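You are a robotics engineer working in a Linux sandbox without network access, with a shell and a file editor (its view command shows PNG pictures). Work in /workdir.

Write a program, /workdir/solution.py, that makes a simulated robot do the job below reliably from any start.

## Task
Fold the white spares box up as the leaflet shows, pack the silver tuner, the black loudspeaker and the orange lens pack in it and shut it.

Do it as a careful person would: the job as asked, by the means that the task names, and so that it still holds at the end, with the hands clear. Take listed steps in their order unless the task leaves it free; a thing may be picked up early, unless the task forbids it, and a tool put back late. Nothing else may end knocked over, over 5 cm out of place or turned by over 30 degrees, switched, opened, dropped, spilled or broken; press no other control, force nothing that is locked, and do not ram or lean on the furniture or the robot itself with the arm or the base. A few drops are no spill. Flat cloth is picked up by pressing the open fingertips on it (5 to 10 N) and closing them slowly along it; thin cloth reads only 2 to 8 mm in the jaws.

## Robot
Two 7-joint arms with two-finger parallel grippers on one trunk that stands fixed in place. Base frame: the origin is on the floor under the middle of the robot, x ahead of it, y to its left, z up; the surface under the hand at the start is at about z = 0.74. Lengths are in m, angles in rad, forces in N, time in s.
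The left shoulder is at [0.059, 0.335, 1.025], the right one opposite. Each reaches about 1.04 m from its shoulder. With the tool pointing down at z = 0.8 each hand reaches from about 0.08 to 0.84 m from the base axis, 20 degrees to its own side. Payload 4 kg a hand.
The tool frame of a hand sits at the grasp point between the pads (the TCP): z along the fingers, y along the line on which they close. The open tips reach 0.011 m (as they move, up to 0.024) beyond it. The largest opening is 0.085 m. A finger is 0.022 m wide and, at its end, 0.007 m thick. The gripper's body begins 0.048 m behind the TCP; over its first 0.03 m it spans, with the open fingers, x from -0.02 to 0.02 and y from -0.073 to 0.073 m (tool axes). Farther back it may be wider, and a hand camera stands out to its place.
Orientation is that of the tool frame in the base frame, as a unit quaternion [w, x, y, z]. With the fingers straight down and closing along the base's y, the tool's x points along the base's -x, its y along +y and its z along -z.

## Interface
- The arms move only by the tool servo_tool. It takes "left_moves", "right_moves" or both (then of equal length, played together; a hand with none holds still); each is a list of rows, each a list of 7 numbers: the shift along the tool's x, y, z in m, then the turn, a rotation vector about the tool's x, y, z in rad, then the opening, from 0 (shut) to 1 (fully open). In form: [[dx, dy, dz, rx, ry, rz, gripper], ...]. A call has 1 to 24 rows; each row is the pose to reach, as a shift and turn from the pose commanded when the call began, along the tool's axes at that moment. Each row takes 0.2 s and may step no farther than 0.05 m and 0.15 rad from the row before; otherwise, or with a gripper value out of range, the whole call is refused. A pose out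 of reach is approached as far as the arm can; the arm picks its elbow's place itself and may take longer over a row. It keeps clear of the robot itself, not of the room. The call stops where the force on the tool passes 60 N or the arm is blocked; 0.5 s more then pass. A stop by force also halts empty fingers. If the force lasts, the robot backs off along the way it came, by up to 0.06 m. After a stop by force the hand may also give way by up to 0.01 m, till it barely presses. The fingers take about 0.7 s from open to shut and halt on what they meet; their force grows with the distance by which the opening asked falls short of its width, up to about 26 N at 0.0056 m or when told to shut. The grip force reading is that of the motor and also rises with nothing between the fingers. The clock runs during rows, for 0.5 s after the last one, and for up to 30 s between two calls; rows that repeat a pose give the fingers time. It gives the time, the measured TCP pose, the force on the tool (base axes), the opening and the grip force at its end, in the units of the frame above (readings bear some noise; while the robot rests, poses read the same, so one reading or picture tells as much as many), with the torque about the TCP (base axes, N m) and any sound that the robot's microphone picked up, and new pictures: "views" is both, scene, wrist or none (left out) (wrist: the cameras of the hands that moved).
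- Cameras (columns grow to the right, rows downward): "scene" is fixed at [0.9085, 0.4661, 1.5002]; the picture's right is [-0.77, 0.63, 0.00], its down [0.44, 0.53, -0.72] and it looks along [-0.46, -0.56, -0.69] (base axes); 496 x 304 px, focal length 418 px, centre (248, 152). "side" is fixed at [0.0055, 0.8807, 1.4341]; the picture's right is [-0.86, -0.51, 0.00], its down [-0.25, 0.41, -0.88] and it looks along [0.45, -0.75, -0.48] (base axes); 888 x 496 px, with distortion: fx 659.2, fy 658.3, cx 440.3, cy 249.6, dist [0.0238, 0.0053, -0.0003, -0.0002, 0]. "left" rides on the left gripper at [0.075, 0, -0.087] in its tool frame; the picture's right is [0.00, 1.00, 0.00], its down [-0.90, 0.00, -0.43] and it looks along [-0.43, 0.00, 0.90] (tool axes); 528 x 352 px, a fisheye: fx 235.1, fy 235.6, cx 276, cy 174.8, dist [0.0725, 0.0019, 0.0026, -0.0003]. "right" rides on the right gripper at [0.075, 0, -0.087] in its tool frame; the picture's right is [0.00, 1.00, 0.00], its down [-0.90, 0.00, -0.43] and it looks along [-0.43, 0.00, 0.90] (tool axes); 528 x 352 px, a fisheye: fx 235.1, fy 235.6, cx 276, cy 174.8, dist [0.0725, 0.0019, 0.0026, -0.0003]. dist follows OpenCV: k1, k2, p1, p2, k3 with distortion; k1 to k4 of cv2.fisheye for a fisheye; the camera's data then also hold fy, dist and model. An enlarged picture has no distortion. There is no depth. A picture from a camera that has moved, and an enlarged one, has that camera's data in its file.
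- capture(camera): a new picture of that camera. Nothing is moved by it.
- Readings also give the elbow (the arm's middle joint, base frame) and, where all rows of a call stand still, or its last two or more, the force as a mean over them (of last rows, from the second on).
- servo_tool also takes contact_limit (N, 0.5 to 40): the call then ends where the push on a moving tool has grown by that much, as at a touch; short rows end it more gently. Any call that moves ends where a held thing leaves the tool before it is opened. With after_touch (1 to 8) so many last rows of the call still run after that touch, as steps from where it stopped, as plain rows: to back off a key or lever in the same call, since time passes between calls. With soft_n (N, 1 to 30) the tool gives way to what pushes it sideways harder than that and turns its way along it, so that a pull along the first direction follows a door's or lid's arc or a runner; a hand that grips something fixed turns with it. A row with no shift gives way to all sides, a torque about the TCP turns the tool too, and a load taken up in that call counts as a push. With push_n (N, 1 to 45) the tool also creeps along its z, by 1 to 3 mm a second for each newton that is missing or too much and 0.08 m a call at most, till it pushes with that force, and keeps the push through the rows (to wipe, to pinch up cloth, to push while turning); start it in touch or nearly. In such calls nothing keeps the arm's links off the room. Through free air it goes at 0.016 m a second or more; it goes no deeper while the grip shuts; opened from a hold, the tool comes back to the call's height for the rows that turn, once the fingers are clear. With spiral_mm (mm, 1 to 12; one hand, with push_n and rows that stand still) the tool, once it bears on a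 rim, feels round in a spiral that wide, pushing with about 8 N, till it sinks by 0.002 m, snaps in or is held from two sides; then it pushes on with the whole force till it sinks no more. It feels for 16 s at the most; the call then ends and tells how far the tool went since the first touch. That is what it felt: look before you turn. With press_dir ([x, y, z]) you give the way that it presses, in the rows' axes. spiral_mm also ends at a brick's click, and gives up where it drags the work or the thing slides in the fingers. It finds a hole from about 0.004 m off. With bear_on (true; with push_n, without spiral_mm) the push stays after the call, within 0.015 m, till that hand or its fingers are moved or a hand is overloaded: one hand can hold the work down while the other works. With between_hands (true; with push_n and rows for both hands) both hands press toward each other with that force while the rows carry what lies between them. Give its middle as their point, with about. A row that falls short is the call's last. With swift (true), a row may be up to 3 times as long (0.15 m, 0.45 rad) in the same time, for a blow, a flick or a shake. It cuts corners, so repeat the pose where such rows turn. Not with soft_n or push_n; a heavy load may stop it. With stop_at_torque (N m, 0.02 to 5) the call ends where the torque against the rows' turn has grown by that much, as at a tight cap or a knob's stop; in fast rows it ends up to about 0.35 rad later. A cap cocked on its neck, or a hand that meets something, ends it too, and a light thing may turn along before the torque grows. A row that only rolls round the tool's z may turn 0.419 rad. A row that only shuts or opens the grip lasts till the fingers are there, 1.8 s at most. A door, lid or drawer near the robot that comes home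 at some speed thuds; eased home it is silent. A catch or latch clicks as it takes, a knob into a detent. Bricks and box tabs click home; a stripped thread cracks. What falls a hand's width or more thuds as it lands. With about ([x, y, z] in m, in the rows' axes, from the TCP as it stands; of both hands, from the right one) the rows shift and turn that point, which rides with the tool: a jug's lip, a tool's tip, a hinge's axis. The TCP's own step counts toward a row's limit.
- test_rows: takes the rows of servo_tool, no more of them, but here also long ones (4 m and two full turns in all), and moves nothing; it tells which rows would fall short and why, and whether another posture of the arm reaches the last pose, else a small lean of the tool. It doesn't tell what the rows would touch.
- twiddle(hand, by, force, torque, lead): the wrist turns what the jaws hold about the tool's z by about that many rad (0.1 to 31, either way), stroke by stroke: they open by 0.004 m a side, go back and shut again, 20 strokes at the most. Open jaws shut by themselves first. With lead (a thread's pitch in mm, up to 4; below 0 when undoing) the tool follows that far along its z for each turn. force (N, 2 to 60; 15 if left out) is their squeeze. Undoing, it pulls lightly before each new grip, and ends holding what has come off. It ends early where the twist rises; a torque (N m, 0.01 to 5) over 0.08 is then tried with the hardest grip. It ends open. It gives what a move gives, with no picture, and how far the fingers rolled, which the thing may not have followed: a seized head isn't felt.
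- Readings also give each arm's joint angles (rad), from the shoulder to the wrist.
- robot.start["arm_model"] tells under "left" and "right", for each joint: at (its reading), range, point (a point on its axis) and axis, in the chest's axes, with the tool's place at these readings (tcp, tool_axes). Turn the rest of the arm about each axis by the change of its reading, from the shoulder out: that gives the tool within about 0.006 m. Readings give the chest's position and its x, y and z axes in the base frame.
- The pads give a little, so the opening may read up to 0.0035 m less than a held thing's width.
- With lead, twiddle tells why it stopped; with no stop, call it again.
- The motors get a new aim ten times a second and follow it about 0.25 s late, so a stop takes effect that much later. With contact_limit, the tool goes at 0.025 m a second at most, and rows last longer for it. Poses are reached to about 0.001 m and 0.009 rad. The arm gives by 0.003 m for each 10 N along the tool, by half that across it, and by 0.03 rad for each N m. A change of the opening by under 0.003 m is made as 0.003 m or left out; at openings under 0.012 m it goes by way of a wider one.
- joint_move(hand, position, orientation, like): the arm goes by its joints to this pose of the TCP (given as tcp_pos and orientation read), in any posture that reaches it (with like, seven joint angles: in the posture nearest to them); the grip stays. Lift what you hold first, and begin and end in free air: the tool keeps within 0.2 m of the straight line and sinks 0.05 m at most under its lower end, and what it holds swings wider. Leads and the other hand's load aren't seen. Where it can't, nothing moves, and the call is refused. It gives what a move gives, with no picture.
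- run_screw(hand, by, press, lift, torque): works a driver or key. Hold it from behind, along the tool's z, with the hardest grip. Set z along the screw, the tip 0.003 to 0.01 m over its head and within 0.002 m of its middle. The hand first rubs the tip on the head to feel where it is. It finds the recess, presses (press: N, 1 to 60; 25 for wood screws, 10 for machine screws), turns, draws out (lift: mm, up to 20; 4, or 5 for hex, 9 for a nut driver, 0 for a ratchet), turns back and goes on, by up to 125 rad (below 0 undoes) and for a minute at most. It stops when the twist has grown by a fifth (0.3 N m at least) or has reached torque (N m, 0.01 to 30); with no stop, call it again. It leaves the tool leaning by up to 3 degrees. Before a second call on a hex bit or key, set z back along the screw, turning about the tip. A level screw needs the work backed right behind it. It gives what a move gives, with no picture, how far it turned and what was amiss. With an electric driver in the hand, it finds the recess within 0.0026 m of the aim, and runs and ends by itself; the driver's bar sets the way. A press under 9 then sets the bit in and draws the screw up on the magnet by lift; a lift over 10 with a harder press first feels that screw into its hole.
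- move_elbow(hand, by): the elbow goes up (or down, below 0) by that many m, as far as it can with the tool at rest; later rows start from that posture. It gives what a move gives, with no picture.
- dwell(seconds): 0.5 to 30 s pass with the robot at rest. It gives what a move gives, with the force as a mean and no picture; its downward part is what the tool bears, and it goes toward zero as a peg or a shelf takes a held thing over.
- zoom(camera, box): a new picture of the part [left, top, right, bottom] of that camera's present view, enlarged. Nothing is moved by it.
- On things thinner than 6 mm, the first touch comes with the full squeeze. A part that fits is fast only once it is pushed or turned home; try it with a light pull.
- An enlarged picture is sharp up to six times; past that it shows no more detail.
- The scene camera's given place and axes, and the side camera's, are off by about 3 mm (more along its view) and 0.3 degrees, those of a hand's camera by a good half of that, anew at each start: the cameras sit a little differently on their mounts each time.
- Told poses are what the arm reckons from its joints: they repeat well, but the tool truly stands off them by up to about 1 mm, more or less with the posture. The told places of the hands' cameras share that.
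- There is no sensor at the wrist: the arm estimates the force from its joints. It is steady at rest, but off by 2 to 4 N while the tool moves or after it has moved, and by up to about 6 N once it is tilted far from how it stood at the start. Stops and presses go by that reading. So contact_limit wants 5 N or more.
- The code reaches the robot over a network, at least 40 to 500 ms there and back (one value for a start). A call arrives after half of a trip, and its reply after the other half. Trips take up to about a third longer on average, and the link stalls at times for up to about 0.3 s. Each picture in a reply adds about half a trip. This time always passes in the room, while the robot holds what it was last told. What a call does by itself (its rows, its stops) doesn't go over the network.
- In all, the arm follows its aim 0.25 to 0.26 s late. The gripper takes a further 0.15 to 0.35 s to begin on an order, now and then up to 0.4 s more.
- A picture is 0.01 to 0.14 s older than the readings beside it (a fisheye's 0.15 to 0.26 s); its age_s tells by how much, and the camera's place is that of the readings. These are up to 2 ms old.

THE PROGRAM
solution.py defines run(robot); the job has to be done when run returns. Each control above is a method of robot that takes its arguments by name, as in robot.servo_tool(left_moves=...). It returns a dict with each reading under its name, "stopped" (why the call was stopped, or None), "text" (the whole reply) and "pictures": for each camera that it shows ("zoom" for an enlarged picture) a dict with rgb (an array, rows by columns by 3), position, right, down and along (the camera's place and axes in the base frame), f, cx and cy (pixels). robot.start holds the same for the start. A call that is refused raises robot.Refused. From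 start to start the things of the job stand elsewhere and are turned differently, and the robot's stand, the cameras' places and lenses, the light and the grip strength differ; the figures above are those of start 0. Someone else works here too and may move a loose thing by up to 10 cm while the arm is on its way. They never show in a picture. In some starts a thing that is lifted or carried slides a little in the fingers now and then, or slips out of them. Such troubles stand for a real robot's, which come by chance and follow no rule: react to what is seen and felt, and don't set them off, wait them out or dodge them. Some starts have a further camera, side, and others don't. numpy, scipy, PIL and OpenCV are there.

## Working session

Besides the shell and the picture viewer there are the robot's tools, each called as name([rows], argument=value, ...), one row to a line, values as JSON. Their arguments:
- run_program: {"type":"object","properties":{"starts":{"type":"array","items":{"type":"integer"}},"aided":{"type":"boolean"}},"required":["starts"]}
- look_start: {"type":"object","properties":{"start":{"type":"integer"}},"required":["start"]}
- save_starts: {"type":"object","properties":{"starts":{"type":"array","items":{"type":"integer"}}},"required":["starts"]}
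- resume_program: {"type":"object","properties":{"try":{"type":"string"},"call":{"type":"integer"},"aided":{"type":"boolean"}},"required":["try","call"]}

Start 0 reads:
time: 0.0
left_tcp_pos: [0.5036, 0.2037, 1.0492]
left_orientation: [0.0, 0.001, 1.0, 0.0]
left_contact_force: [0.0, 0.0, 0.0]
left_torque: [0.0, 0.0, 0.0]
left_gripper_width: 0.0853
left_grip_force: 0.0
left_joint angles: [-0.175, 0.461, -0.721, 1.368, 0.3, 1.421, 2.606]
left_elbow: [0.2391, 0.3691, 1.4041]
right_tcp_pos: [0.4625, -0.2853, 1.0456]
right_orientation: [0.0, 0.0, 1.0, 0.0]
right_contact_force: [0.0, 0.0, 0.0]
right_torque: [0.0, 0.0, 0.0]
right_gripper_width: 0.0853
right_grip_force: 0.0
right_joint angles: [-0.731, 0.634, -1.461, 1.553, 0.63, 1.518, 2.402]
right_elbow: [0.234, -0.5009, 1.3679]
chest position: [-0.0001, -0.0001, 1.0248]
chest axes: [[1.0, -0.0002, 0.0], [0.0002, 1.0, 0.0], [0.0, 0.0, 1.0]]
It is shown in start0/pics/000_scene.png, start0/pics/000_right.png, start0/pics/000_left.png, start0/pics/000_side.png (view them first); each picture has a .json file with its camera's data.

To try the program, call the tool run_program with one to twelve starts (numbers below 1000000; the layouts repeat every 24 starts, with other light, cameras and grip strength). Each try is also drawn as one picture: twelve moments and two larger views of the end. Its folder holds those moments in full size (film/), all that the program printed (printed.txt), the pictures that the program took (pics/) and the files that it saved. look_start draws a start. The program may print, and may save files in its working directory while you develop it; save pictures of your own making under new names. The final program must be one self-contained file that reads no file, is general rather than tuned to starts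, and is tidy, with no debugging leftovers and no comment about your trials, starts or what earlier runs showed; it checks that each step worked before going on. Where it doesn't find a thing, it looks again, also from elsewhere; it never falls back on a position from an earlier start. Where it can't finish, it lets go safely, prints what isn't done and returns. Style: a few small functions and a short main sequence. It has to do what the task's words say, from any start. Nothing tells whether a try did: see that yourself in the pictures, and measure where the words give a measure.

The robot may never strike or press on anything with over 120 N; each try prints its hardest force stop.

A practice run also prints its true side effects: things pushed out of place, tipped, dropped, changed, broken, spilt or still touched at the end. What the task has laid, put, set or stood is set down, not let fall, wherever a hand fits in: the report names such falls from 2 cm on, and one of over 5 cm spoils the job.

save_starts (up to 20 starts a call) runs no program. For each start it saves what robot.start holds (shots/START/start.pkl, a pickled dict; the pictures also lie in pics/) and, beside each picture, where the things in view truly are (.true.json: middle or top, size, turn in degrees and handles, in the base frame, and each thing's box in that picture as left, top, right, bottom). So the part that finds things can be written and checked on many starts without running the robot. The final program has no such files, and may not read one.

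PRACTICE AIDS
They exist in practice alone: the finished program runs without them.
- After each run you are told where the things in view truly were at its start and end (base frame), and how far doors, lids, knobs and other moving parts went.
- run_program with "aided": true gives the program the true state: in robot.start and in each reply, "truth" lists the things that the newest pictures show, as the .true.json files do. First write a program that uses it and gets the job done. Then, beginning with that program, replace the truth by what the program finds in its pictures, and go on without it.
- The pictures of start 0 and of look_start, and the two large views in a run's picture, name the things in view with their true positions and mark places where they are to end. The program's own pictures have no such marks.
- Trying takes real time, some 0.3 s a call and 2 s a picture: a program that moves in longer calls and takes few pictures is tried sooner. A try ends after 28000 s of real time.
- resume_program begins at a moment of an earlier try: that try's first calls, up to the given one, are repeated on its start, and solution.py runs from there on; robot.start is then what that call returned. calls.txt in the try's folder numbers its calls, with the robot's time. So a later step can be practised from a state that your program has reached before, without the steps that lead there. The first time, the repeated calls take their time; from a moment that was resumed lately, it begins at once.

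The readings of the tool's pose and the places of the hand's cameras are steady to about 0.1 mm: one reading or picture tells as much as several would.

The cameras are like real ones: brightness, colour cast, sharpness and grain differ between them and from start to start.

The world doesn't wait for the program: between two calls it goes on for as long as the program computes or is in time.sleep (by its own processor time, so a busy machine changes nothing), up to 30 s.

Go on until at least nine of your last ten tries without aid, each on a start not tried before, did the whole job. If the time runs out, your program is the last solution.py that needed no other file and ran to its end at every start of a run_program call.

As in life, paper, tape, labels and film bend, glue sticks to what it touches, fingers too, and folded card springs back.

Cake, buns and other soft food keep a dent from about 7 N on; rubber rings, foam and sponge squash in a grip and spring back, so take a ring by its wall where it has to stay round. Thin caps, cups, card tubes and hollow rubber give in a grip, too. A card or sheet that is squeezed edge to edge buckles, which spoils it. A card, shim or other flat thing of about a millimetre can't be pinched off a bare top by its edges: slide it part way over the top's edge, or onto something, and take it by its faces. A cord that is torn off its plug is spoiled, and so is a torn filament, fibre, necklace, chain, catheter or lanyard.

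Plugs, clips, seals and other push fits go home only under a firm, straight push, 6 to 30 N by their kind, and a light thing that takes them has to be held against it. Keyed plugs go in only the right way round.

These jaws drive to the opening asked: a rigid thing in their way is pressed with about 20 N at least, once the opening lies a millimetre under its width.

```bash
cd /workdir; ls -laR . | head -60; for f in start0/pics/*.json; do echo $f; cat $f; echo; done; nproc; free -g; python3 -c "import cv2,scipy,numpy;print(cv2.__version__,scipy.__version__,numpy.__version__)"
```

```text
.:
total 16
drwxr-xr-x  4 agent agent 4096 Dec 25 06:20 .
drwxr-xr-x 22 root  root  4096 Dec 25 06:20 ..
drwxr-xr-x  2 agent agent 4096 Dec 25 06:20 pics
drwxr-xr-x  3 agent agent 4096 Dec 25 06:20 start0

./pics:
total 8
drwxr-xr-x 2 agent agent 4096 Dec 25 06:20 .
drwxr-xr-x 4 agent agent 4096 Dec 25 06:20 ..

./start0:
total 12
drwxr-xr-x 3 agent agent 4096 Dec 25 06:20 .
drwxr-xr-x 4 agent agent 4096 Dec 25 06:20 ..
drwxr-xr-x 2 agent agent 4096 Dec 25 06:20 pics

./start0/pics:
total 1388
drwxr-xr-x 2 agent agent   4096 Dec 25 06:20 .
drwxr-xr-x 3 agent agent   4096 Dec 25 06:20 ..
-rw-r--r-- 1 agent agent    272 Jan  1  1970 000_left.json
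-rw-r--r-- 1 agent agent 310751 Jan  1  1970 000_left.png
-rw-r--r-- 1 agent agent    272 Jan  1  1970 000_right.json
-rw-r--r-- 1 agent agent 269206 Jan  1  1970 000_right.png
-rw-r--r-- 1 agent agent    198 Jan  1  1970 000_scene.json
-rw-r--r-- 1 agent agent 250326 Jan  1  1970 000_scene.png
-rw-r--r-- 1 agent agent    275 Jan  1  1970 000_side.json
-rw-r--r-- 1 agent agent 557198 Jan  1  1970 000_side.png
start0/pics/000_left.json
{"position": [0.4286, 0.2038, 1.1371], "right": [0.0019, 1.0, 0.0008], "down": [0.9027, -0.0021, 0.4302], "along": [0.4302, -0.0001, -0.9027], "f": 235.1, "cx": 276.0, "cy": 174.8, "fy": 235.6, "dist": [0.0725, 0.0019, 0.0026, -0.0003], "model": "fisheye", "age_s": 0.183}
start0/pics/000_right.json
{"position": [0.3881, -0.2851, 1.1338], "right": [-0.0002, 1.0, 0.0021], "down": [0.9029, -0.0008, 0.4299], "along": [0.4299, 0.002, -0.9029], "f": 235.1, "cx": 276.0, "cy": 174.8, "fy": 235.6, "dist": [0.0725, 0.0019, 0.0026, -0.0003], "model": "fisheye", "age_s": 0.212}
start0/pics/000_scene.json
{"position": [0.9085, 0.4661, 1.5002], "right": [-0.7747, 0.6323, 0.0], "down": [0.4358, 0.5339, -0.7246], "along": [-0.4582, -0.5614, -0.6891], "f": 417.6, "cx": 248.0, "cy": 152.0, "age_s": 0.032}
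start0/pics/000_side.json
{"position": [0.0055, 0.8807, 1.4341], "right": [-0.859, -0.512, 0.0], "down": [-0.247, 0.4144, -0.8759], "along": [0.4485, -0.7524, -0.4824], "f": 659.2, "cx": 440.3, "cy": 249.6, "fy": 658.3, "dist": [0.0238, 0.0053, -0.0003, -0.0002, 0], "model": "radial", "age_s": 0.035}
2
               total        used        free      shared  buff/cache   available
Mem:               3           0           3           0           0           3
Swap:              0           0           0
4.12.0 1.16.1 2.3.5
```

View /workdir/start0/pics/000_scene.png

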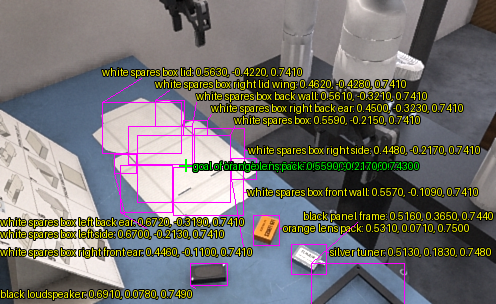

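View /workdir/start0/pics/000_side.png

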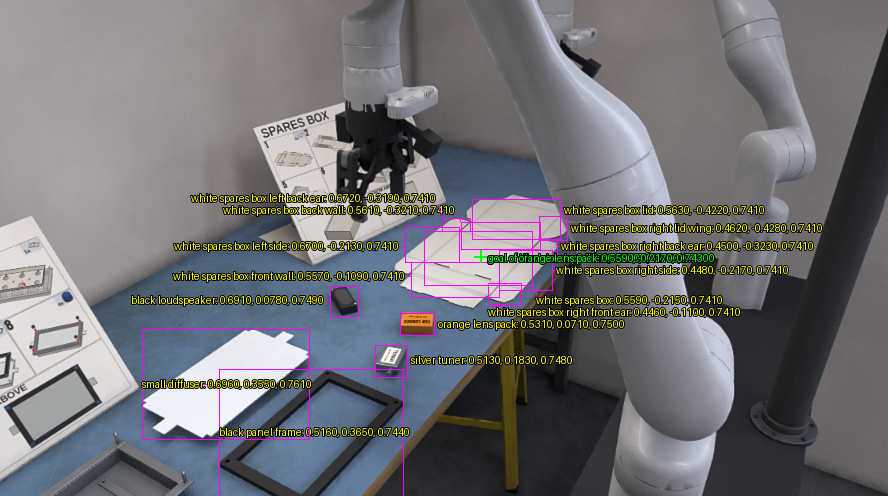

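View /workdir/start0/pics/000_left.png

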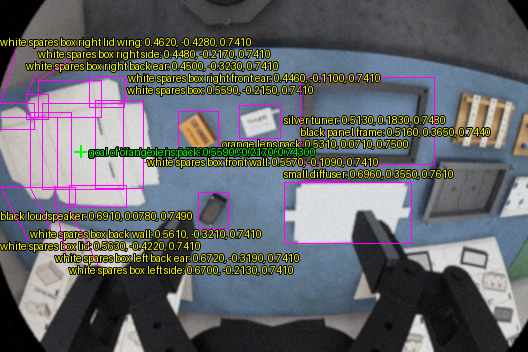

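View /workdir/start0/pics/000_right.png

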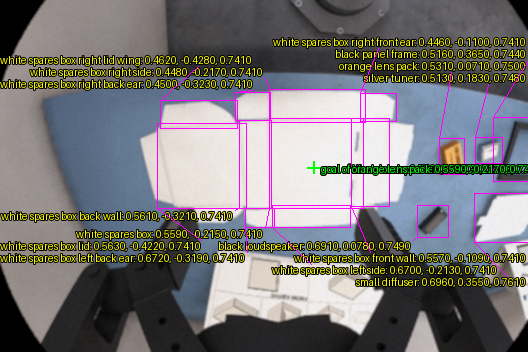

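save_starts(starts=[0,1,2,3,4,5,6,7,8,9,10,11,12,13,14,15,16,17,18,19])

```text
shots/0: start.pkl, pics/000_scene.true.json, pics/000_right.true.json, pics/000_left.true.json, pics/000_side.true.json
shots/1: start.pkl, pics/000_scene.true.json, pics/000_right.true.json, pics/000_left.true.json, pics/000_side.true.json
shots/2: start.pkl, pics/000_scene.true.json, pics/000_right.true.json, pics/000_left.true.json, pics/000_side.true.json
shots/3: start.pkl, pics/000_scene.true.json, pics/000_right.true.json, pics/000_left.true.json, pics/000_side.true.json
shots/4: start.pkl, pics/000_scene.true.json, pics/000_right.true.json, pics/000_left.true.json, pics/000_side.true.json
shots/5: start.pkl, pics/000_scene.true.json, pics/000_right.true.json, pics/000_left.true.json, pics/000_side.true.json
shots/6: start.pkl, pics/000_scene.true.json, pics/000_right.true.json, pics/000_left.true.json, pics/000_side.true.json
shots/7: start.pkl, pics/000_scene.true.json, pics/000_right.true.json, pics/000_left.true.json, pics/000_side.true.json
shots/8: start.pkl, pics/000_scene.true.json, pics/000_right.true.json, pics/000_left.true.json, pics/000_side.true.json
shots/9: start.pkl, pics/000_scene.true.json, pics/000_right.true.json, pics/000_left.true.json, pics/000_side.true.json
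shots/10: start.pkl, pics/000_scene.true.json, pics/000_right.true.json, pics/000_left.true.json, pics/000_side.true.json
shots/11: start.pkl, pics/000_scene.true.json, pics/000_right.true.json, pics/000_left.true.json, pics/000_side.true.json
shots/12: start.pkl, pics/000_scene.true.json, pics/000_right.true.json, pics/000_left.true.json, pics/000_side.true.json
shots/13: start.pkl, pics/000_scene.true.json, pics/000_right.true.json, pics/000_left.true.json, pics/000_side.true.json
shots/14: start.pkl, pics/000_scene.true.json, pics/000_right.true.json, pics/000_left.true.json, pics/000_side.true.json
shots/15: start.pkl, pics/000_scene.true.json, pics/000_right.true.json, pics/000_left.true.json, pics/000_side.true.json
shots/16: start.pkl, pics/000_scene.true.json, pics/000_right.true.json, pics/000_left.true.json, pics/000_side.true.json
shots/17: start.pkl, pics/000_scene.true.json, pics/000_right.true.json, pics/000_left.true.json, pics/000_side.true.json
shots/18: start.pkl, pics/000_scene.true.json, pics/000_right.true.json, pics/000_left.true.json, pics/000_side.true.json
shots/19: start.pkl, pics/000_scene.true.json, pics/000_right.true.json, pics/000_left.true.json, pics/000_side.true.json
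```

save_starts(starts=[20,21,22,23])

```text
shots/20: start.pkl, pics/000_scene.true.json, pics/000_right.true.json, pics/000_left.true.json, pics/000_side.true.json
shots/21: start.pkl, pics/000_scene.true.json, pics/000_right.true.json, pics/000_left.true.json, pics/000_side.true.json
shots/22: start.pkl, pics/000_scene.true.json, pics/000_right.true.json, pics/000_left.true.json, pics/000_side.true.json
shots/23: start.pkl, pics/000_scene.true.json, pics/000_right.true.json, pics/000_left.true.json, pics/000_side.true.json
```

```bash
cd /workdir; ls shots/0 shots/0/pics; cat shots/0/pics/000_right.true.json; echo; cat shots/0/pics/000_side.true.json; python3 -c "
import pickle
d=pickle.load(open('shots/0/start.pkl','rb'))
for k,v in d.items():
    if k=='pictures':
        for c,p in v.items(): print(c,{kk:(vv.shape if kk=='rgb' else vv) for kk,vv in p.items()})
    else: print(k,v)
"
```

```text
shots/0:
pics
start.pkl

shots/0/pics:
000_left.json
000_left.png
000_left.true.json
000_right.json
000_right.png
000_right.true.json
000_scene.json
000_scene.png
000_scene.true.json
000_side.json
000_side.png
000_side.true.json
{"time_s": 0.0, "things": [{"name": "white spares box", "centre": [0.559, -0.215, 0.741], "size": [0.173, 0.163, 0.003], "yaw": -179.0, "tilt": 0, "foot_top_z": [0.74, 0.743], "box": [269, 118, 363, 208]}, {"name": "silver tuner", "centre": [0.513, 0.183, 0.748], "size": [0.064, 0.038, 0.017], "yaw": 106.0, "tilt": 0, "foot_top_z": [0.74, 0.757], "box": [475, 137, 502, 163]}, {"name": "white spares box inside", "top": [0.559, -0.217, 0.743], "size": [0.146, 0.126], "yaw": -179.0}, {"name": "black loudspeaker", "centre": [0.691, 0.078, 0.749], "size": [0.07, 0.032, 0.019], "yaw": -34.0, "tilt": 0, "foot_top_z": [0.74, 0.759], "box": [417, 205, 448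, 237]}, {"name": "orange lens pack", "centre": [0.531, 0.071, 0.75], "size": [0.056, 0.04, 0.02], "yaw": 28.0, "tilt": 0, "foot_top_z": [0.74, 0.76], "box": [439, 138, 464, 174]}, {"name": "white spares box right back ear", "centre": [0.45, -0.323, 0.741], "handles": [[0.455, -0.344, 0.741]], "moves": "turns", "axis": [-1.0, -0.02, 0.0], "pivot": [0.449, -0.296, 0.741], "now": 0.0, "shut_open": [90.0, 0.0], "box": [235, 92, 270, 120]}, {"name": "white spares box right side", "centre": [0.448, -0.217, 0.741], "moves": "turns", "axis": [-0.02, 1.0, 0.0], "pivot": [0.472, -0.217, 0.741], "now": 0.0, "shut_open": [90.0, 0.0], "box": [269, 89, 365, 122]}, {"name": "white spares box back wall", "centre": [0.561, -0.321, 0.741], "moves": "turns", "axis": [-1.0, -0.02, 0.0], "pivot": [0.561, -0.297, 0.741], "now": -0.0, "shut_open": [90.0, 0.0], "box": [239, 120, 271, 208]}, {"name": "white spares box right lid wing", "centre": [0.462, -0.428, 0.741], "handles": [[0.449, -0.439, 0.741]], "moves": "turns", "axis": [-0.02, 1.0, 0.0], "pivot": [0.481, -0.424, 0.741], "now": 0.0, "shut_open": [90.0, 0.0], "box": [160, 100, 237, 128]}, {"name": "black panel frame", "centre": [0.516, 0.365, 0.744], "size": [0.228, 0.148, 0.009], "yaw": -90.0, "tilt": 0, "foot_top_z": [0.74, 0.749], "box": [493, 117, 565, 181]}, {"name": "white spares box lid", "centre": [0.563, -0.422, 0.741], "moves": "turns", "axis": [-1.0, -0.02, 0.0], "pivot": [0.562, -0.346, 0.741], "now": 0.0, "shut_open": [90.0, 0.0], "box": [157, 123, 246, 208]}, {"name": "white spares box right front ear", "centre": [0.446, -0.11, 0.741], "handles": [[0.45, -0.087, 0.741]], "moves": "turns", "axis": [1.0, 0.02, 0.0], "pivot": [0.446, -0.139, 0.741], "now": -0.0, "shut_open": [90.0, 0.0], "box": [360, 93, 396, 121]}, {"name":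 "white spares box front wall", "centre": [0.557, -0.109, 0.741], "moves": "turns", "axis": [1.0, 0.02, 0.0], "pivot": [0.557, -0.134, 0.741], "now": -0.0, "shut_open": [90.0, 0.0], "box": [351, 118, 389, 206]}, {"name": "white spares box left back ear", "centre": [0.672, -0.319, 0.741], "handles": [[0.663, -0.34, 0.741]], "moves": "turns", "axis": [-1.0, -0.02, 0.0], "pivot": [0.672, -0.291, 0.741], "now": 0.0, "shut_open": [90.0, 0.0], "box": [245, 208, 274, 227]}, {"name": "white spares box left side", "centre": [0.67, -0.213, 0.741], "moves": "turns", "axis": [0.02, -1.0, 0.0], "pivot": [0.645, -0.213, 0.741], "now": 0.0, "shut_open": [90.0, 0.0], "box": [272, 205, 350, 227]}, {"name": "small diffuser", "centre": [0.696, 0.355, 0.761], "size": [0.266, 0.142, 0.002], "yaw": -90.0, "tilt": 0, "foot_top_z": [0.76, 0.762], "box": [474, 193, 541, 242]}]}
{"time_s": 0.0, "things": [{"name": "white spares box", "centre": [0.559, -0.215, 0.741], "size": [0.173, 0.163, 0.003], "yaw": -179.0, "tilt": 0, "foot_top_z": [0.74, 0.743], "box": [424, 231, 532, 285]}, {"name": "silver tuner", "centre": [0.513, 0.183, 0.748], "size": [0.064, 0.038, 0.017], "yaw": 106.0, "tilt": 0, "foot_top_z": [0.74, 0.757], "box": [375, 345, 407, 377]}, {"name": "white spares box inside", "top": [0.559, -0.217, 0.743], "size": [0.146, 0.126], "yaw": -179.0}, {"name": "black loudspeaker", "centre": [0.691, 0.078, 0.749], "size": [0.07, 0.032, 0.019], "yaw": -34.0, "tilt": 0, "foot_top_z": [0.74, 0.759], "box": [330, 286, 358, 316]}, {"name": "orange lens pack", "centre": [0.531, 0.071, 0.75], "size": [0.056, 0.04, 0.02], "yaw": 28.0, "tilt": 0, "foot_top_z": [0.74, 0.76], "box": [400, 313, 434, 335]}, {"name": "white spares box right back ear", "centre": [0.45, -0.323, 0.741], "handles": [[0.455, -0.344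, 0.741]], "moves": "turns", "axis": [-1.0, -0.02, 0.0], "pivot": [0.449, -0.296, 0.741], "now": 0.0, "shut_open": [90.0, 0.0], "box": [532, 239, 557, 255]}, {"name": "white spares box right side", "centre": [0.448, -0.217, 0.741], "moves": "turns", "axis": [-0.02, 1.0, 0.0], "pivot": [0.472, -0.217, 0.741], "now": 0.0, "shut_open": [90.0, 0.0], "box": [499, 250, 552, 290]}, {"name": "white spares box back wall", "centre": [0.561, -0.321, 0.741], "moves": "turns", "axis": [-1.0, -0.02, 0.0], "pivot": [0.561, -0.297, 0.741], "now": -0.0, "shut_open": [90.0, 0.0], "box": [461, 222, 540, 249]}, {"name": "white spares box right lid wing", "centre": [0.462, -0.428, 0.741], "handles": [[0.449, -0.439, 0.741]], "moves": "turns", "axis": [-0.02, 1.0, 0.0], "pivot": [0.481, -0.424, 0.741], "now": 0.0, "shut_open": [90.0, 0.0], "box": [539, 216, 567, 240]}, {"name": "black panel frame", "centre": [0.516, 0.365, 0.744], "size": [0.228, 0.148, 0.009], "yaw": -90.0, "tilt": 0, "foot_top_z": [0.74, 0.749], "box": [219, 369, 403, 500]}, {"name": "white spares box lid", "centre": [0.563, -0.422, 0.741], "moves": "turns", "axis": [-1.0, -0.02, 0.0], "pivot": [0.562, -0.346, 0.741], "now": 0.0, "shut_open": [90.0, 0.0], "box": [472, 199, 560, 239]}, {"name": "white spares box right front ear", "centre": [0.446, -0.11, 0.741], "handles": [[0.45, -0.087, 0.741]], "moves": "turns", "axis": [1.0, 0.02, 0.0], "pivot": [0.446, -0.139, 0.741], "now": -0.0, "shut_open": [90.0, 0.0], "box": [488, 283, 521, 304]}, {"name": "white spares box front wall", "centre": [0.557, -0.109, 0.741], "moves": "turns", "axis": [1.0, 0.02, 0.0], "pivot": [0.557, -0.134, 0.741], "now": -0.0, "shut_open": [90.0, 0.0], "box": [411, 262, 499, 297]}, {"name": "white spares box left back ear", "centre": [0.672, -0.319,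 0.741], "handles": [[0.663, -0.34, 0.741]], "moves": "turns", "axis": [-1.0, -0.02, 0.0], "pivot": [0.672, -0.291, 0.741], "now": 0.0, "shut_open": [90.0, 0.0], "box": [442, 218, 470, 231]}, {"name": "white spares box left side", "centre": [0.67, -0.213, 0.741], "moves": "turns", "axis": [0.02, -1.0, 0.0], "pivot": [0.645, -0.213, 0.741], "now": 0.0, "shut_open": [90.0, 0.0], "box": [405, 227, 459, 262]}, {"name": "small diffuser", "centre": [0.696, 0.355, 0.761], "size": [0.266, 0.142, 0.002], "yaw": -90.0, "tilt": 0, "foot_top_z": [0.76, 0.762], "box": [142, 329, 309, 439]}]}stopped None
text time: 0.0
left_tcp_pos: [0.5036, 0.2037, 1.0492]
left_orientation: [0.0, 0.001, 1.0, 0.0]
left_contact_force: [0.0, 0.0, 0.0]
left_torque: [0.0, 0.0, 0.0]
left_gripper_width: 0.0853
left_grip_force: 0.0
left_joint angles: [-0.175, 0.461, -0.721, 1.368, 0.3, 1.421, 2.606]
left_elbow: [0.2391, 0.3691, 1.4041]
right_tcp_pos: [0.4625, -0.2853, 1.0456]
right_orientation: [0.0, 0.0, 1.0, 0.0]
right_contact_force: [0.0, 0.0, 0.0]
right_torque: [0.0, 0.0, 0.0]
right_gripper_width: 0.0853
right_grip_force: 0.0
right_joint angles: [-0.731, 0.634, -1.461, 1.553, 0.63, 1.518, 2.402]
right_elbow: [0.234, -0.5009, 1.3679]
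chest position: [-0.0001, -0.0001, 1.0248]
chest axes: [[1.0, -0.0002, 0.0], [0.0002, 1.0, 0.0], [0.0, 0.0, 1.0]]
time 0.0
left_tcp_pos [0.5036, 0.2037, 1.0492]
left_orientation [0.0, 0.001, 1.0, 0.0]
left_contact_force [0.0, 0.0, 0.0]
left_torque [0.0, 0.0, 0.0]
left_gripper_width 0.0853
left_grip_force 0.0
left_joint angles [-0.175, 0.461, -0.721, 1.368, 0.3, 1.421, 2.606]
left_elbow [0.2391, 0.3691, 1.4041]
right_tcp_pos [0.4625, -0.2853, 1.0456]
right_orientation [0.0, 0.0, 1.0, 0.0]
right_contact_force [0.0, 0.0, 0.0]
right_torque [0.0, 0.0, 0.0]
right_gripper_width 0.0853
right_grip_force 0.0
right_joint angles [-0.731, 0.634, -1.461, 1.553, 0.63, 1.518, 2.402]
right_elbow [0.234, -0.5009, 1.3679]
chest position [-0.0001, -0.0001, 1.0248]
chest axes [[1.0, -0.0002, 0.0], [0.0002, 1.0, 0.0], [0.0, 0.0, 1.0]]
scene {'position': array([0.9085, 0.4661, 1.5002]), 'right': array([-0.7747,  0.6323,  0.    ]), 'down': array([ 0.4358,  0.5339, -0.7246]), 'along': array([-0.4582, -0.5614, -0.6891]), 'f': 417.6, 'cx': 248.0, 'cy': 152.0, 'age_s': 0.032, 'rgb': (304, 496, 3)}
right {'position': array([ 0.3881, -0.2851,  1.1338]), 'right': array([-2.0e-04,  1.0e+00,  2.1e-03]), 'down': array([ 9.029e-01, -8.000e-04,  4.299e-01]), 'along': array([ 0.4299,  0.002 , -0.9029]), 'f': 235.1, 'cx': 276.0, 'cy': 174.8, 'fy': 235.6, 'dist': array([ 0.0725,  0.0019,  0.0026, -0.0003]), 'model': 'fisheye', 'age_s': 0.212, 'rgb': (352, 528, 3)}
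left {'position': array([0.4286, 0.2038, 1.1371]), 'right': array([1.9e-03, 1.0e+00, 8.0e-04]), 'down': array([ 0.9027, -0.0021,  0.4302]), 'along': array([ 4.302e-01, -1.000e-04, -9.027e-01]), 'f': 235.1, 'cx': 276.0, 'cy': 174.8, 'fy': 235.6, 'dist': array([ 0.0725,  0.0019,  0.0026, -0.0003]), 'model': 'fisheye', 'age_s': 0.183, 'rgb': (352, 528, 3)}
side {'position': array([0.0055, 0.8807, 1.4341]), 'right': array([-0.859, -0.512,  0.   ]), 'down': array([-0.247 ,  0.4144, -0.8759]), 'along': array([ 0.4485, -0.7524, -0.4824]), 'f': 659.2, 'cx': 440.3, 'cy': 249.6, 'fy': 658.3, 'dist': array([ 0.0238,  0.0053, -0.0003, -0.0002,  0.    ]), 'model': 'radial', 'age_s': 0.035, 'rgb': (496, 888, 3)}
arm_model {'left': {'at': [-0.17523, 0.46077, -0.72082, 1.36921, 0.30107, 1.4214, 2.60647], 'range': [[-3.05433, 3.05433], [-2.19911, 2.19911], [-3.05433, 3.05433], [0.03491, 2.53073], [-3.05433, 3.05433], [-2.04204, 2.04204], [-3.05433, 3.05433]], 'point': [[0.06, 0.33, -0.1284], [0.0591, 0.3353, 0.0], [0.1501, 0.3579, 0.1884], [0.2393, 0.3688, 0.3787], [0.4135, 0.2579, 0.3498], [0.5034, 0.2041, 0.3341], [0.5034, 0.2039, 0.1667]], 'axis': [[0.0, 0.0, -1.0], [-0.1743, 0.9847, 0.0], [0.4379, 0.0775, 0.8957], [0.4512, 0.8428, -0.2935], [0.8496, -0.5063, -0.1479], [0.5119, 0.859, -0.0003], [0.0006, -0.0007, -1.0]], 'slides': [False, False, False, False, False, False, False], 'tcp': [0.5035, 0.2038, 0.0246], 'tool_axes': [[-1.0, 0.0024, -0.0006], [0.0024, 1.0, -0.0007], [0.0006, -0.0007, -1.0]]}, 'right': {'at': [-0.73199, 0.63355, -1.46084, 1.55387, 0.62989, 1.51861, 2.4014], 'range': [[-3.05433, 3.05433], [-2.19911, 2.19911], [-3.05433, 3.05433], [0.03491, 2.53073], [-3.05433, 3.05433], [-2.04204, 2.04204], [-3.05433, 3.05433]], 'point': [[0.06, -0.33, -0.1284], [0.0564, -0.334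, 0.0], [0.1448, -0.422, 0.1696], [0.2341, -0.5013, 0.3429], [0.3845, -0.357, 0.3359], [0.4625, -0.2855, 0.3305], [0.4624, -0.2853, 0.163]], 'axis': [[0.0, 0.0, 1.0], [0.6684, 0.7438, 0.0], [-0.4404, 0.3957, -0.8059], [-0.5225, 0.617, 0.5884], [-0.7374, -0.6735, 0.0514], [-0.6744, 0.7384, 0.0002], [-0.0004, -0.0007, 1.0]], 'slides': [False, False, False, False, False, False, False], 'tcp': [0.4625, -0.2852, 0.021], 'tool_axes': [[-1.0, 0.0001, -0.0004], [0.0001, 1.0, 0.0007], [0.0004, 0.0007, -1.0]]}}
```

```bash
cd /workdir; mkdir -p tools view; cat > tools/mont.py <<'E'
import sys, pickle, numpy as np, cv2
def mont(ims, cols, out):
    h=max(i.shape[0] for i in ims); w=max(i.shape[1] for i in ims)
    rows=(len(ims)+cols-1)//cols
    M=np.zeros((rows*h,cols*w,3),np.uint8)
    for k,i in enumerate(ims):
        M[k//cols*h:k//cols*h+i.shape[0],k%cols*w:k%cols*w+i.shape[1]]=i
    cv2.imwrite(out,M)
E
python3 - <<'E'
import sys; sys.path.insert(0,'tools')
from mont import *
import json,glob
for cam in ['scene','left','right']:
  for part in range(2):
    ims=[]
    for s in range(part*12,part*12+12):
        d=pickle.load(open(f'shots/{s}/start.pkl','rb'))
        im=d['pictures'][cam]['rgb'][...,::-1].copy()
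        cv2.putText(im,str(s),(5,20),0,0.7,(0,255,255),2)
        ims.append(im)
    mont(ims,3,f'view/m_{cam}{part}.png')
for s in range(24):
    T={}
    for f in glob.glob(f'shots/{s}/pics/*.true.json'):
        for t in json.load(open(f))['things']: T[t['name']]=t
    d=pickle.load(open(f'shots/{s}/start.pkl','rb'))
    print(s,list(d['pictures']),d['left_tcp_pos'],d['right_tcp_pos'],d['pictures']['scene']['position'])
    for n,t in T.items():
        if 'moves' in t: continue
        print('    ',n,t.get('centre',t.get('top')),t['size'],t['yaw'])
E
```

```text
0 ['scene', 'right', 'left', 'side'] [0.5036, 0.2037, 1.0492] [0.4625, -0.2853, 1.0456] [0.9085 0.4661 1.5002]
     white spares box [0.559, -0.215, 0.741] [0.173, 0.163, 0.003] -179.0
     silver tuner [0.513, 0.183, 0.748] [0.064, 0.038, 0.017] 106.0
     white spares box inside [0.559, -0.217, 0.743] [0.146, 0.126] -179.0
     black loudspeaker [0.691, 0.078, 0.749] [0.07, 0.032, 0.019] -34.0
     orange lens pack [0.531, 0.071, 0.75] [0.056, 0.04, 0.02] 28.0
     black panel frame [0.516, 0.365, 0.744] [0.228, 0.148, 0.009] -90.0
     small diffuser [0.696, 0.355, 0.761] [0.266, 0.142, 0.002] -90.0
1 ['scene', 'right', 'left', 'side'] [0.4949, 0.2246, 0.9795] [0.4414, -0.1294, 1.0679] [ 0.3982 -0.5744  1.5894]
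     white spares box [0.618, -0.093, 0.741] [0.173, 0.163, 0.003] 133.0
     silver tuner [0.617, 0.163, 0.748] [0.064, 0.038, 0.017] 37.0
     white spares box inside [0.617, -0.094, 0.743] [0.146, 0.126] 133.0
     black loudspeaker [0.713, 0.167, 0.749] [0.07, 0.032, 0.019] 62.0
     orange lens pack [0.5, 0.091, 0.75] [0.056, 0.04, 0.02] -46.0
     black panel frame [0.516, 0.415, 0.744] [0.228, 0.148, 0.009] -90.0
     small diffuser [0.696, 0.405, 0.761] [0.266, 0.142, 0.002] -90.0
2 ['scene', 'right', 'left', 'side'] [0.5261, 0.137, 1.0326] [0.5309, -0.3597, 0.9835] [0.7045 0.4892 1.3892]
     white spares box [0.505, -0.282, 0.741] [0.173, 0.163, 0.003] -172.0
     silver tuner [0.436, -0.004, 0.748] [0.064, 0.038, 0.017] 55.0
     white spares box inside [0.505, -0.283, 0.743] [0.146, 0.126] -172.0
     black loudspeaker [0.524, 0.116, 0.749] [0.07, 0.032, 0.019] -159.0
     orange lens pack [0.617, -0.034, 0.75] [0.056, 0.04, 0.02] 162.0
3 ['scene', 'right', 'left', 'side'] [0.4461, 0.1104, 1.0679] [0.5474, -0.3057, 0.9781] [0.183  0.8084 1.5278]
     white spares box [0.562, -0.215, 0.741] [0.173, 0.163, 0.003] 176.0
     silver tuner [0.443, 0.09, 0.748] [0.064, 0.038, 0.017] 173.0
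     white spares box inside [0.562, -0.217, 0.743] [0.146, 0.126] 176.0
     black loudspeaker [0.725, 0.011, 0.749] [0.07, 0.032, 0.019] 148.0
     orange lens pack [0.525, 0.049, 0.75] [0.056, 0.04, 0.02] -2.0
4 ['scene', 'right', 'left', 'side'] [0.4701, 0.2736, 1.04] [0.4444, -0.1178, 1.0788] [ 0.2256 -0.6063  1.5326]
     white spares box [0.526, -0.114, 0.741] [0.173, 0.163, 0.003] 152.0
     silver tuner [0.684, 0.224, 0.748] [0.064, 0.038, 0.017] -95.0
     white spares box inside [0.525, -0.116, 0.743] [0.146, 0.126] 152.0
     black loudspeaker [0.485, 0.15, 0.749] [0.07, 0.032, 0.019] -88.0
     orange lens pack [0.567, 0.155, 0.75] [0.056, 0.04, 0.02] -45.0
     black panel frame [0.466, 0.415, 0.744] [0.228, 0.148, 0.009] -90.0
     small diffuser [0.646, 0.405, 0.761] [0.266, 0.142, 0.002] -90.0
     plate rest [0.646, 0.405, 0.75] [0.15, 0.1, 0.02] -90.0
5 ['scene', 'right', 'left', 'side'] [0.4394, 0.1327, 1.081] [0.4828, -0.3996, 1.0653] [0.1859 0.2107 1.6028]
     white spares box [0.543, -0.268, 0.741] [0.173, 0.163, 0.003] 147.0
     silver tuner [0.552, 0.082, 0.748] [0.064, 0.038, 0.017] 99.0
     white spares box inside [0.542, -0.27, 0.743] [0.146, 0.126] 147.0
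     black loudspeaker [0.695, -0.048, 0.749] [0.07, 0.032, 0.019] 148.0
     orange lens pack [0.672, 0.052, 0.75] [0.056, 0.04, 0.02] 174.0
     black panel frame [0.466, 0.315, 0.744] [0.228, 0.148, 0.009] -90.0
6 ['scene', 'right', 'left', 'side'] [0.4593, 0.2899, 1.053] [0.4387, -0.1383, 1.07] [0.1088 0.3827 1.6092]
     white spares box [0.527, -0.063, 0.741] [0.173, 0.163, 0.003] 168.0
     silver tuner [0.386, 0.232, 0.748] [0.064, 0.038, 0.017] -5.0
     white spares box inside [0.526, -0.065, 0.743] [0.146, 0.126] 168.0
     black loudspeaker [0.353, 0.073, 0.749] [0.07, 0.032, 0.019] -36.0
     orange lens pack [0.582, 0.191, 0.75] [0.056, 0.04, 0.02] -94.0
     black panel frame [0.416, 0.415, 0.744] [0.228, 0.148, 0.009] -90.0
     small diffuser [0.596, 0.405, 0.761] [0.266, 0.142, 0.002] -90.0
7 ['scene', 'right', 'left', 'side'] [0.4461, 0.1116, 1.0582] [0.4747, -0.2652, 1.0287] [ 0.8786 -0.6117  1.5097]
     white spares box [0.503, -0.184, 0.741] [0.173, 0.163, 0.003] 142.0
     silver tuner [0.468, 0.061, 0.748] [0.064, 0.038, 0.017] 77.0
     white spares box inside [0.502, -0.186, 0.743] [0.146, 0.126] 142.0
     black loudspeaker [0.565, 0.12, 0.749] [0.07, 0.032, 0.019] -92.0
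     orange lens pack [0.676, 0.073, 0.75] [0.056, 0.04, 0.02] 115.0
8 ['scene', 'right', 'left', 'side'] [0.544, 0.2426, 0.987] [0.4902, -0.235, 1.0407] [0.1417 0.4189 1.5644]
     white spares box [0.497, -0.181, 0.741] [0.173, 0.163, 0.003] -153.0
     silver tuner [0.499, 0.118, 0.748] [0.064, 0.038, 0.017] 96.0
     white spares box inside [0.498, -0.182, 0.743] [0.146, 0.126] -153.0
     black loudspeaker [0.404, 0.141, 0.749] [0.07, 0.032, 0.019] -113.0
     orange lens pack [0.692, 0.031, 0.75] [0.056, 0.04, 0.02] 92.0
     small diffuser [0.646, 0.355, 0.761] [0.266, 0.142, 0.002] -90.0
     black panel frame [0.466, 0.365, 0.744] [0.228, 0.148, 0.009] -90.0
     plate rest [0.646, 0.355, 0.75] [0.15, 0.1, 0.02] -90.0
9 ['scene', 'right', 'left', 'side'] [0.4553, 0.2967, 1.0805] [0.4423, -0.1258, 1.0389] [ 0.3286 -0.5857  1.5561]
     white spares box [0.583, -0.058, 0.741] [0.173, 0.163, 0.003] -162.0
     silver tuner [0.574, 0.238, 0.748] [0.064, 0.038, 0.017] 80.0
     white spares box inside [0.583, -0.06, 0.743] [0.146, 0.126] -162.0
     black loudspeaker [0.787, 0.237, 0.749] [0.07, 0.032, 0.019] 5.0
     orange lens pack [0.71, 0.128, 0.75] [0.056, 0.04, 0.02] -36.0
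     black panel frame [0.516, 0.415, 0.744] [0.228, 0.148, 0.009] -90.0
10 ['scene', 'right', 'left', 'side'] [0.5338, 0.3291, 1.0114] [0.5174, -0.1657, 0.9762] [0.8954 0.4653 1.5905]
     white spares box [0.627, -0.091, 0.741] [0.173, 0.163, 0.003] -170.0
     silver tuner [0.494, 0.158, 0.748] [0.064, 0.038, 0.017] 156.0
     white spares box inside [0.627, -0.093, 0.743] [0.146, 0.126] -170.0
     black loudspeaker [0.457, 0.229, 0.749] [0.07, 0.032, 0.019] -164.0
     orange lens pack [0.726, 0.119, 0.75] [0.056, 0.04, 0.02] 176.0
     black panel frame [0.516, 0.465, 0.744] [0.228, 0.148, 0.009] -90.0
     small diffuser [0.696, 0.455, 0.761] [0.266, 0.142, 0.002] -90.0
11 ['scene', 'right', 'left', 'side'] [0.511, 0.1853, 0.9895] [0.4994, -0.2154, 0.9869] [ 0.8556 -0.6736  1.5612]
     white spares box [0.597, -0.199, 0.741] [0.173, 0.163, 0.003] 153.0
     silver tuner [0.461, 0.089, 0.748] [0.064, 0.038, 0.017] 172.0
     white spares box inside [0.596, -0.201, 0.743] [0.146, 0.126] 153.0
     black loudspeaker [0.533, 0.168, 0.749] [0.07, 0.032, 0.019] -44.0
     orange lens pack [0.799, 0.075, 0.75] [0.056, 0.04, 0.02] 159.0
     black panel frame [0.516, 0.365, 0.744] [0.228, 0.148, 0.009] -90.0
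12 ['scene', 'right', 'left', 'side'] [0.4567, 0.2945, 1.0674] [0.5327, -0.1018, 0.9924] [0.7221 0.4981 1.5475]
     white spares box [0.489, -0.119, 0.741] [0.173, 0.163, 0.003] 174.0
     silver tuner [0.489, 0.126, 0.748] [0.064, 0.038, 0.017] -63.0
     white spares box inside [0.489, -0.12, 0.743] [0.146, 0.126] 174.0
     black loudspeaker [0.386, 0.191, 0.749] [0.07, 0.032, 0.019] -32.0
     orange lens pack [0.58, 0.197, 0.75] [0.056, 0.04, 0.02] -175.0
     leaflet [0.819, -0.206, 0.873] [0.42, 0.193, 0.265] -101.0
13 ['scene', 'right', 'left', 'side'] [0.5143, 0.1751, 0.9796] [0.4891, -0.2352, 1.0719] [ 0.7596 -0.6117  1.6415]
     white spares box [0.569, -0.141, 0.741] [0.173, 0.163, 0.003] 162.0
     silver tuner [0.455, 0.192, 0.748] [0.064, 0.038, 0.017] 178.0
     white spares box inside [0.568, -0.143, 0.743] [0.146, 0.126] 162.0
     black loudspeaker [0.587, 0.14, 0.749] [0.07, 0.032, 0.019] -103.0
     orange lens pack [0.704, 0.177, 0.75] [0.056, 0.04, 0.02] -61.0
     black panel frame [0.466, 0.415, 0.744] [0.228, 0.148, 0.009] -90.0
     small diffuser [0.646, 0.405, 0.761] [0.266, 0.142, 0.002] -90.0
     plate rest [0.646, 0.405, 0.75] [0.15, 0.1, 0.02] -90.0
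14 ['scene', 'right', 'left', 'side'] [0.4883, 0.2387, 1.0473] [0.5028, -0.2075, 1.0561] [ 0.4108 -0.6095  1.597 ]
     white spares box [0.6, -0.157, 0.741] [0.173, 0.163, 0.003] -178.0
     silver tuner [0.685, 0.132, 0.748] [0.064, 0.038, 0.017] -36.0
     white spares box inside [0.6, -0.159, 0.743] [0.146, 0.126] -178.0
     black loudspeaker [0.603, 0.225, 0.749] [0.07, 0.032, 0.019] 48.0
     orange lens pack [0.852, 0.101, 0.75] [0.056, 0.04, 0.02] 76.0
     black panel frame [0.566, 0.415, 0.744] [0.228, 0.148, 0.009] -90.0
15 ['scene', 'right', 'left', 'side'] [0.4268, 0.1704, 1.0625] [0.4667, -0.2779, 1.0235] [0.0613 0.251  1.5634]
     white spares box [0.481, -0.183, 0.741] [0.173, 0.163, 0.003] -179.0
     silver tuner [0.729, -0.017, 0.748] [0.064, 0.038, 0.017] -84.0
     white spares box inside [0.481, -0.184, 0.743] [0.146, 0.126] -179.0
     black loudspeaker [0.443, 0.066, 0.749] [0.07, 0.032, 0.019] 107.0
     orange lens pack [0.63, 0.024, 0.75] [0.056, 0.04, 0.02] 16.0
     black panel frame [0.466, 0.265, 0.744] [0.228, 0.148, 0.009] -90.0
16 ['scene', 'right', 'left', 'side'] [0.5117, 0.1813, 1.0238] [0.4771, -0.2601, 0.9939] [0.9658 0.3599 1.504 ]
     white spares box [0.59, -0.095, 0.741] [0.173, 0.163, 0.003] 156.0
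     silver tuner [0.728, 0.106, 0.748] [0.064, 0.038, 0.017] -11.0
     white spares box inside [0.589, -0.096, 0.743] [0.146, 0.126] 156.0
     black loudspeaker [0.589, 0.147, 0.749] [0.07, 0.032, 0.019] 180.0
     orange lens pack [0.866, 0.018, 0.75] [0.056, 0.04, 0.02] -45.0
     black panel frame [0.566, 0.315, 0.744] [0.228, 0.148, 0.009] -90.0
17 ['scene', 'right', 'left', 'side'] [0.5146, 0.1752, 1.0259] [0.5018, -0.2092, 0.9773] [ 0.0553 -0.6361  1.3788]
     white spares box [0.603, -0.179, 0.741] [0.173, 0.163, 0.003] -142.0
     silver tuner [0.774, -0.064, 0.748] [0.064, 0.038, 0.017] 39.0
     white spares box inside [0.604, -0.18, 0.743] [0.146, 0.126] -142.0
     black loudspeaker [0.656, 0.114, 0.749] [0.07, 0.032, 0.019] 104.0
     orange lens pack [0.865, 0.106, 0.75] [0.056, 0.04, 0.02] -131.0
     black panel frame [0.566, 0.365, 0.744] [0.228, 0.148, 0.009] -90.0
18 ['scene', 'right', 'left', 'side'] [0.5107, 0.3852, 1.026] [0.5224, -0.1478, 1.0212] [0.2035 0.6104 1.4784]
     white spares box [0.563, -0.049, 0.741] [0.173, 0.163, 0.003] 168.0
     silver tuner [0.52, 0.269, 0.748] [0.064, 0.038, 0.017] 164.0
     white spares box inside [0.563, -0.05, 0.743] [0.146, 0.126] 168.0
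     black loudspeaker [0.679, 0.177, 0.749] [0.07, 0.032, 0.019] -99.0
     orange lens pack [0.458, 0.176, 0.75] [0.056, 0.04, 0.02] 43.0
     black panel frame [0.516, 0.465, 0.744] [0.228, 0.148, 0.009] -90.0
     small diffuser [0.696, 0.455, 0.761] [0.266, 0.142, 0.002] -90.0
     plate rest [0.696, 0.455, 0.75] [0.15, 0.1, 0.02] -90.0
19 ['scene', 'right', 'left', 'side'] [0.5038, 0.2053, 1.0105] [0.4553, -0.297, 1.0238] [0.6921 0.4896 1.5088]
     white spares box [0.637, -0.215, 0.741] [0.173, 0.163, 0.003] -166.0
     silver tuner [0.731, 0.062, 0.748] [0.064, 0.038, 0.017] -29.0
     white spares box inside [0.637, -0.217, 0.743] [0.146, 0.126] -166.0
     black loudspeaker [0.811, 0.141, 0.749] [0.07, 0.032, 0.019] 87.0
     orange lens pack [0.631, 0.024, 0.75] [0.056, 0.04, 0.02] 88.0
     black panel frame [0.616, 0.365, 0.744] [0.228, 0.148, 0.009] -90.0
     small diffuser [0.796, 0.355, 0.761] [0.266, 0.142, 0.002] -90.0
20 ['scene', 'right', 'left', 'side'] [0.4128, 0.2023, 1.0789] [0.5361, -0.0872, 1.0105] [ 0.3587 -0.5556  1.6434]
     white spares box [0.559, -0.072, 0.741] [0.173, 0.163, 0.003] -149.0
     silver tuner [0.473, 0.208, 0.748] [0.064, 0.038, 0.017] -174.0
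     white spares box inside [0.56, -0.073, 0.743] [0.146, 0.126] -149.0
     black loudspeaker [0.587, 0.264, 0.749] [0.07, 0.032, 0.019] -128.0
     orange lens pack [0.696, 0.1, 0.75] [0.056, 0.04, 0.02] 27.0
21 ['scene', 'right', 'left', 'side'] [0.4205, 0.185, 1.0816] [0.4213, -0.1843, 1.081] [ 0.7934 -0.5154  1.6568]
     white spares box [0.553, -0.108, 0.741] [0.173, 0.163, 0.003] -166.0
     silver tuner [0.447, 0.189, 0.748] [0.064, 0.038, 0.017] 74.0
     white spares box inside [0.553, -0.11, 0.743] [0.146, 0.126] -166.0
     black loudspeaker [0.66, 0.108, 0.749] [0.07, 0.032, 0.019] 68.0
     orange lens pack [0.591, 0.275, 0.75] [0.056, 0.04, 0.02] -152.0
22 ['scene', 'right', 'left', 'side'] [0.4868, 0.3216, 1.0603] [0.5227, -0.146, 0.9905] [0.5843 0.656  1.4581]
     white spares box [0.636, -0.137, 0.741] [0.173, 0.163, 0.003] -178.0
     silver tuner [0.527, 0.225, 0.748] [0.064, 0.038, 0.017] -139.0
     white spares box inside [0.636, -0.138, 0.743] [0.146, 0.126] -178.0
     black loudspeaker [0.665, 0.168, 0.749] [0.07, 0.032, 0.019] 102.0
     orange lens pack [0.756, 0.201, 0.75] [0.056, 0.04, 0.02] -49.0
     black panel frame [0.566, 0.415, 0.744] [0.228, 0.148, 0.009] -90.0
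23 ['scene', 'right', 'left', 'side'] [0.5288, 0.1258, 0.9759] [0.4406, -0.3182, 1.0662] [0.4387 0.9293 2.1479]
     white spares box [0.684, -0.292, 0.741] [0.173, 0.163, 0.003] 171.0
     silver tuner [0.556, 0.004, 0.748] [0.064, 0.038, 0.017] 174.0
     white spares box inside [0.684, -0.293, 0.743] [0.146, 0.126] 171.0
     black loudspeaker [0.761, 0.003, 0.749] [0.07, 0.032, 0.019] -141.0
     orange lens pack [0.535, 0.084, 0.75] [0.056, 0.04, 0.02] 167.0
     black panel frame [0.566, 0.265, 0.744] [0.228, 0.148, 0.009] -90.0
     small diffuser [0.746, 0.255, 0.761] [0.266, 0.142, 0.002] -90.0
     plate rest [0.746, 0.255, 0.75] [0.15, 0.1, 0.02] -90.0
     short light strip [0.543, 0.49, 0.758] [0.018, 0.102, 0.003] -90.0
```

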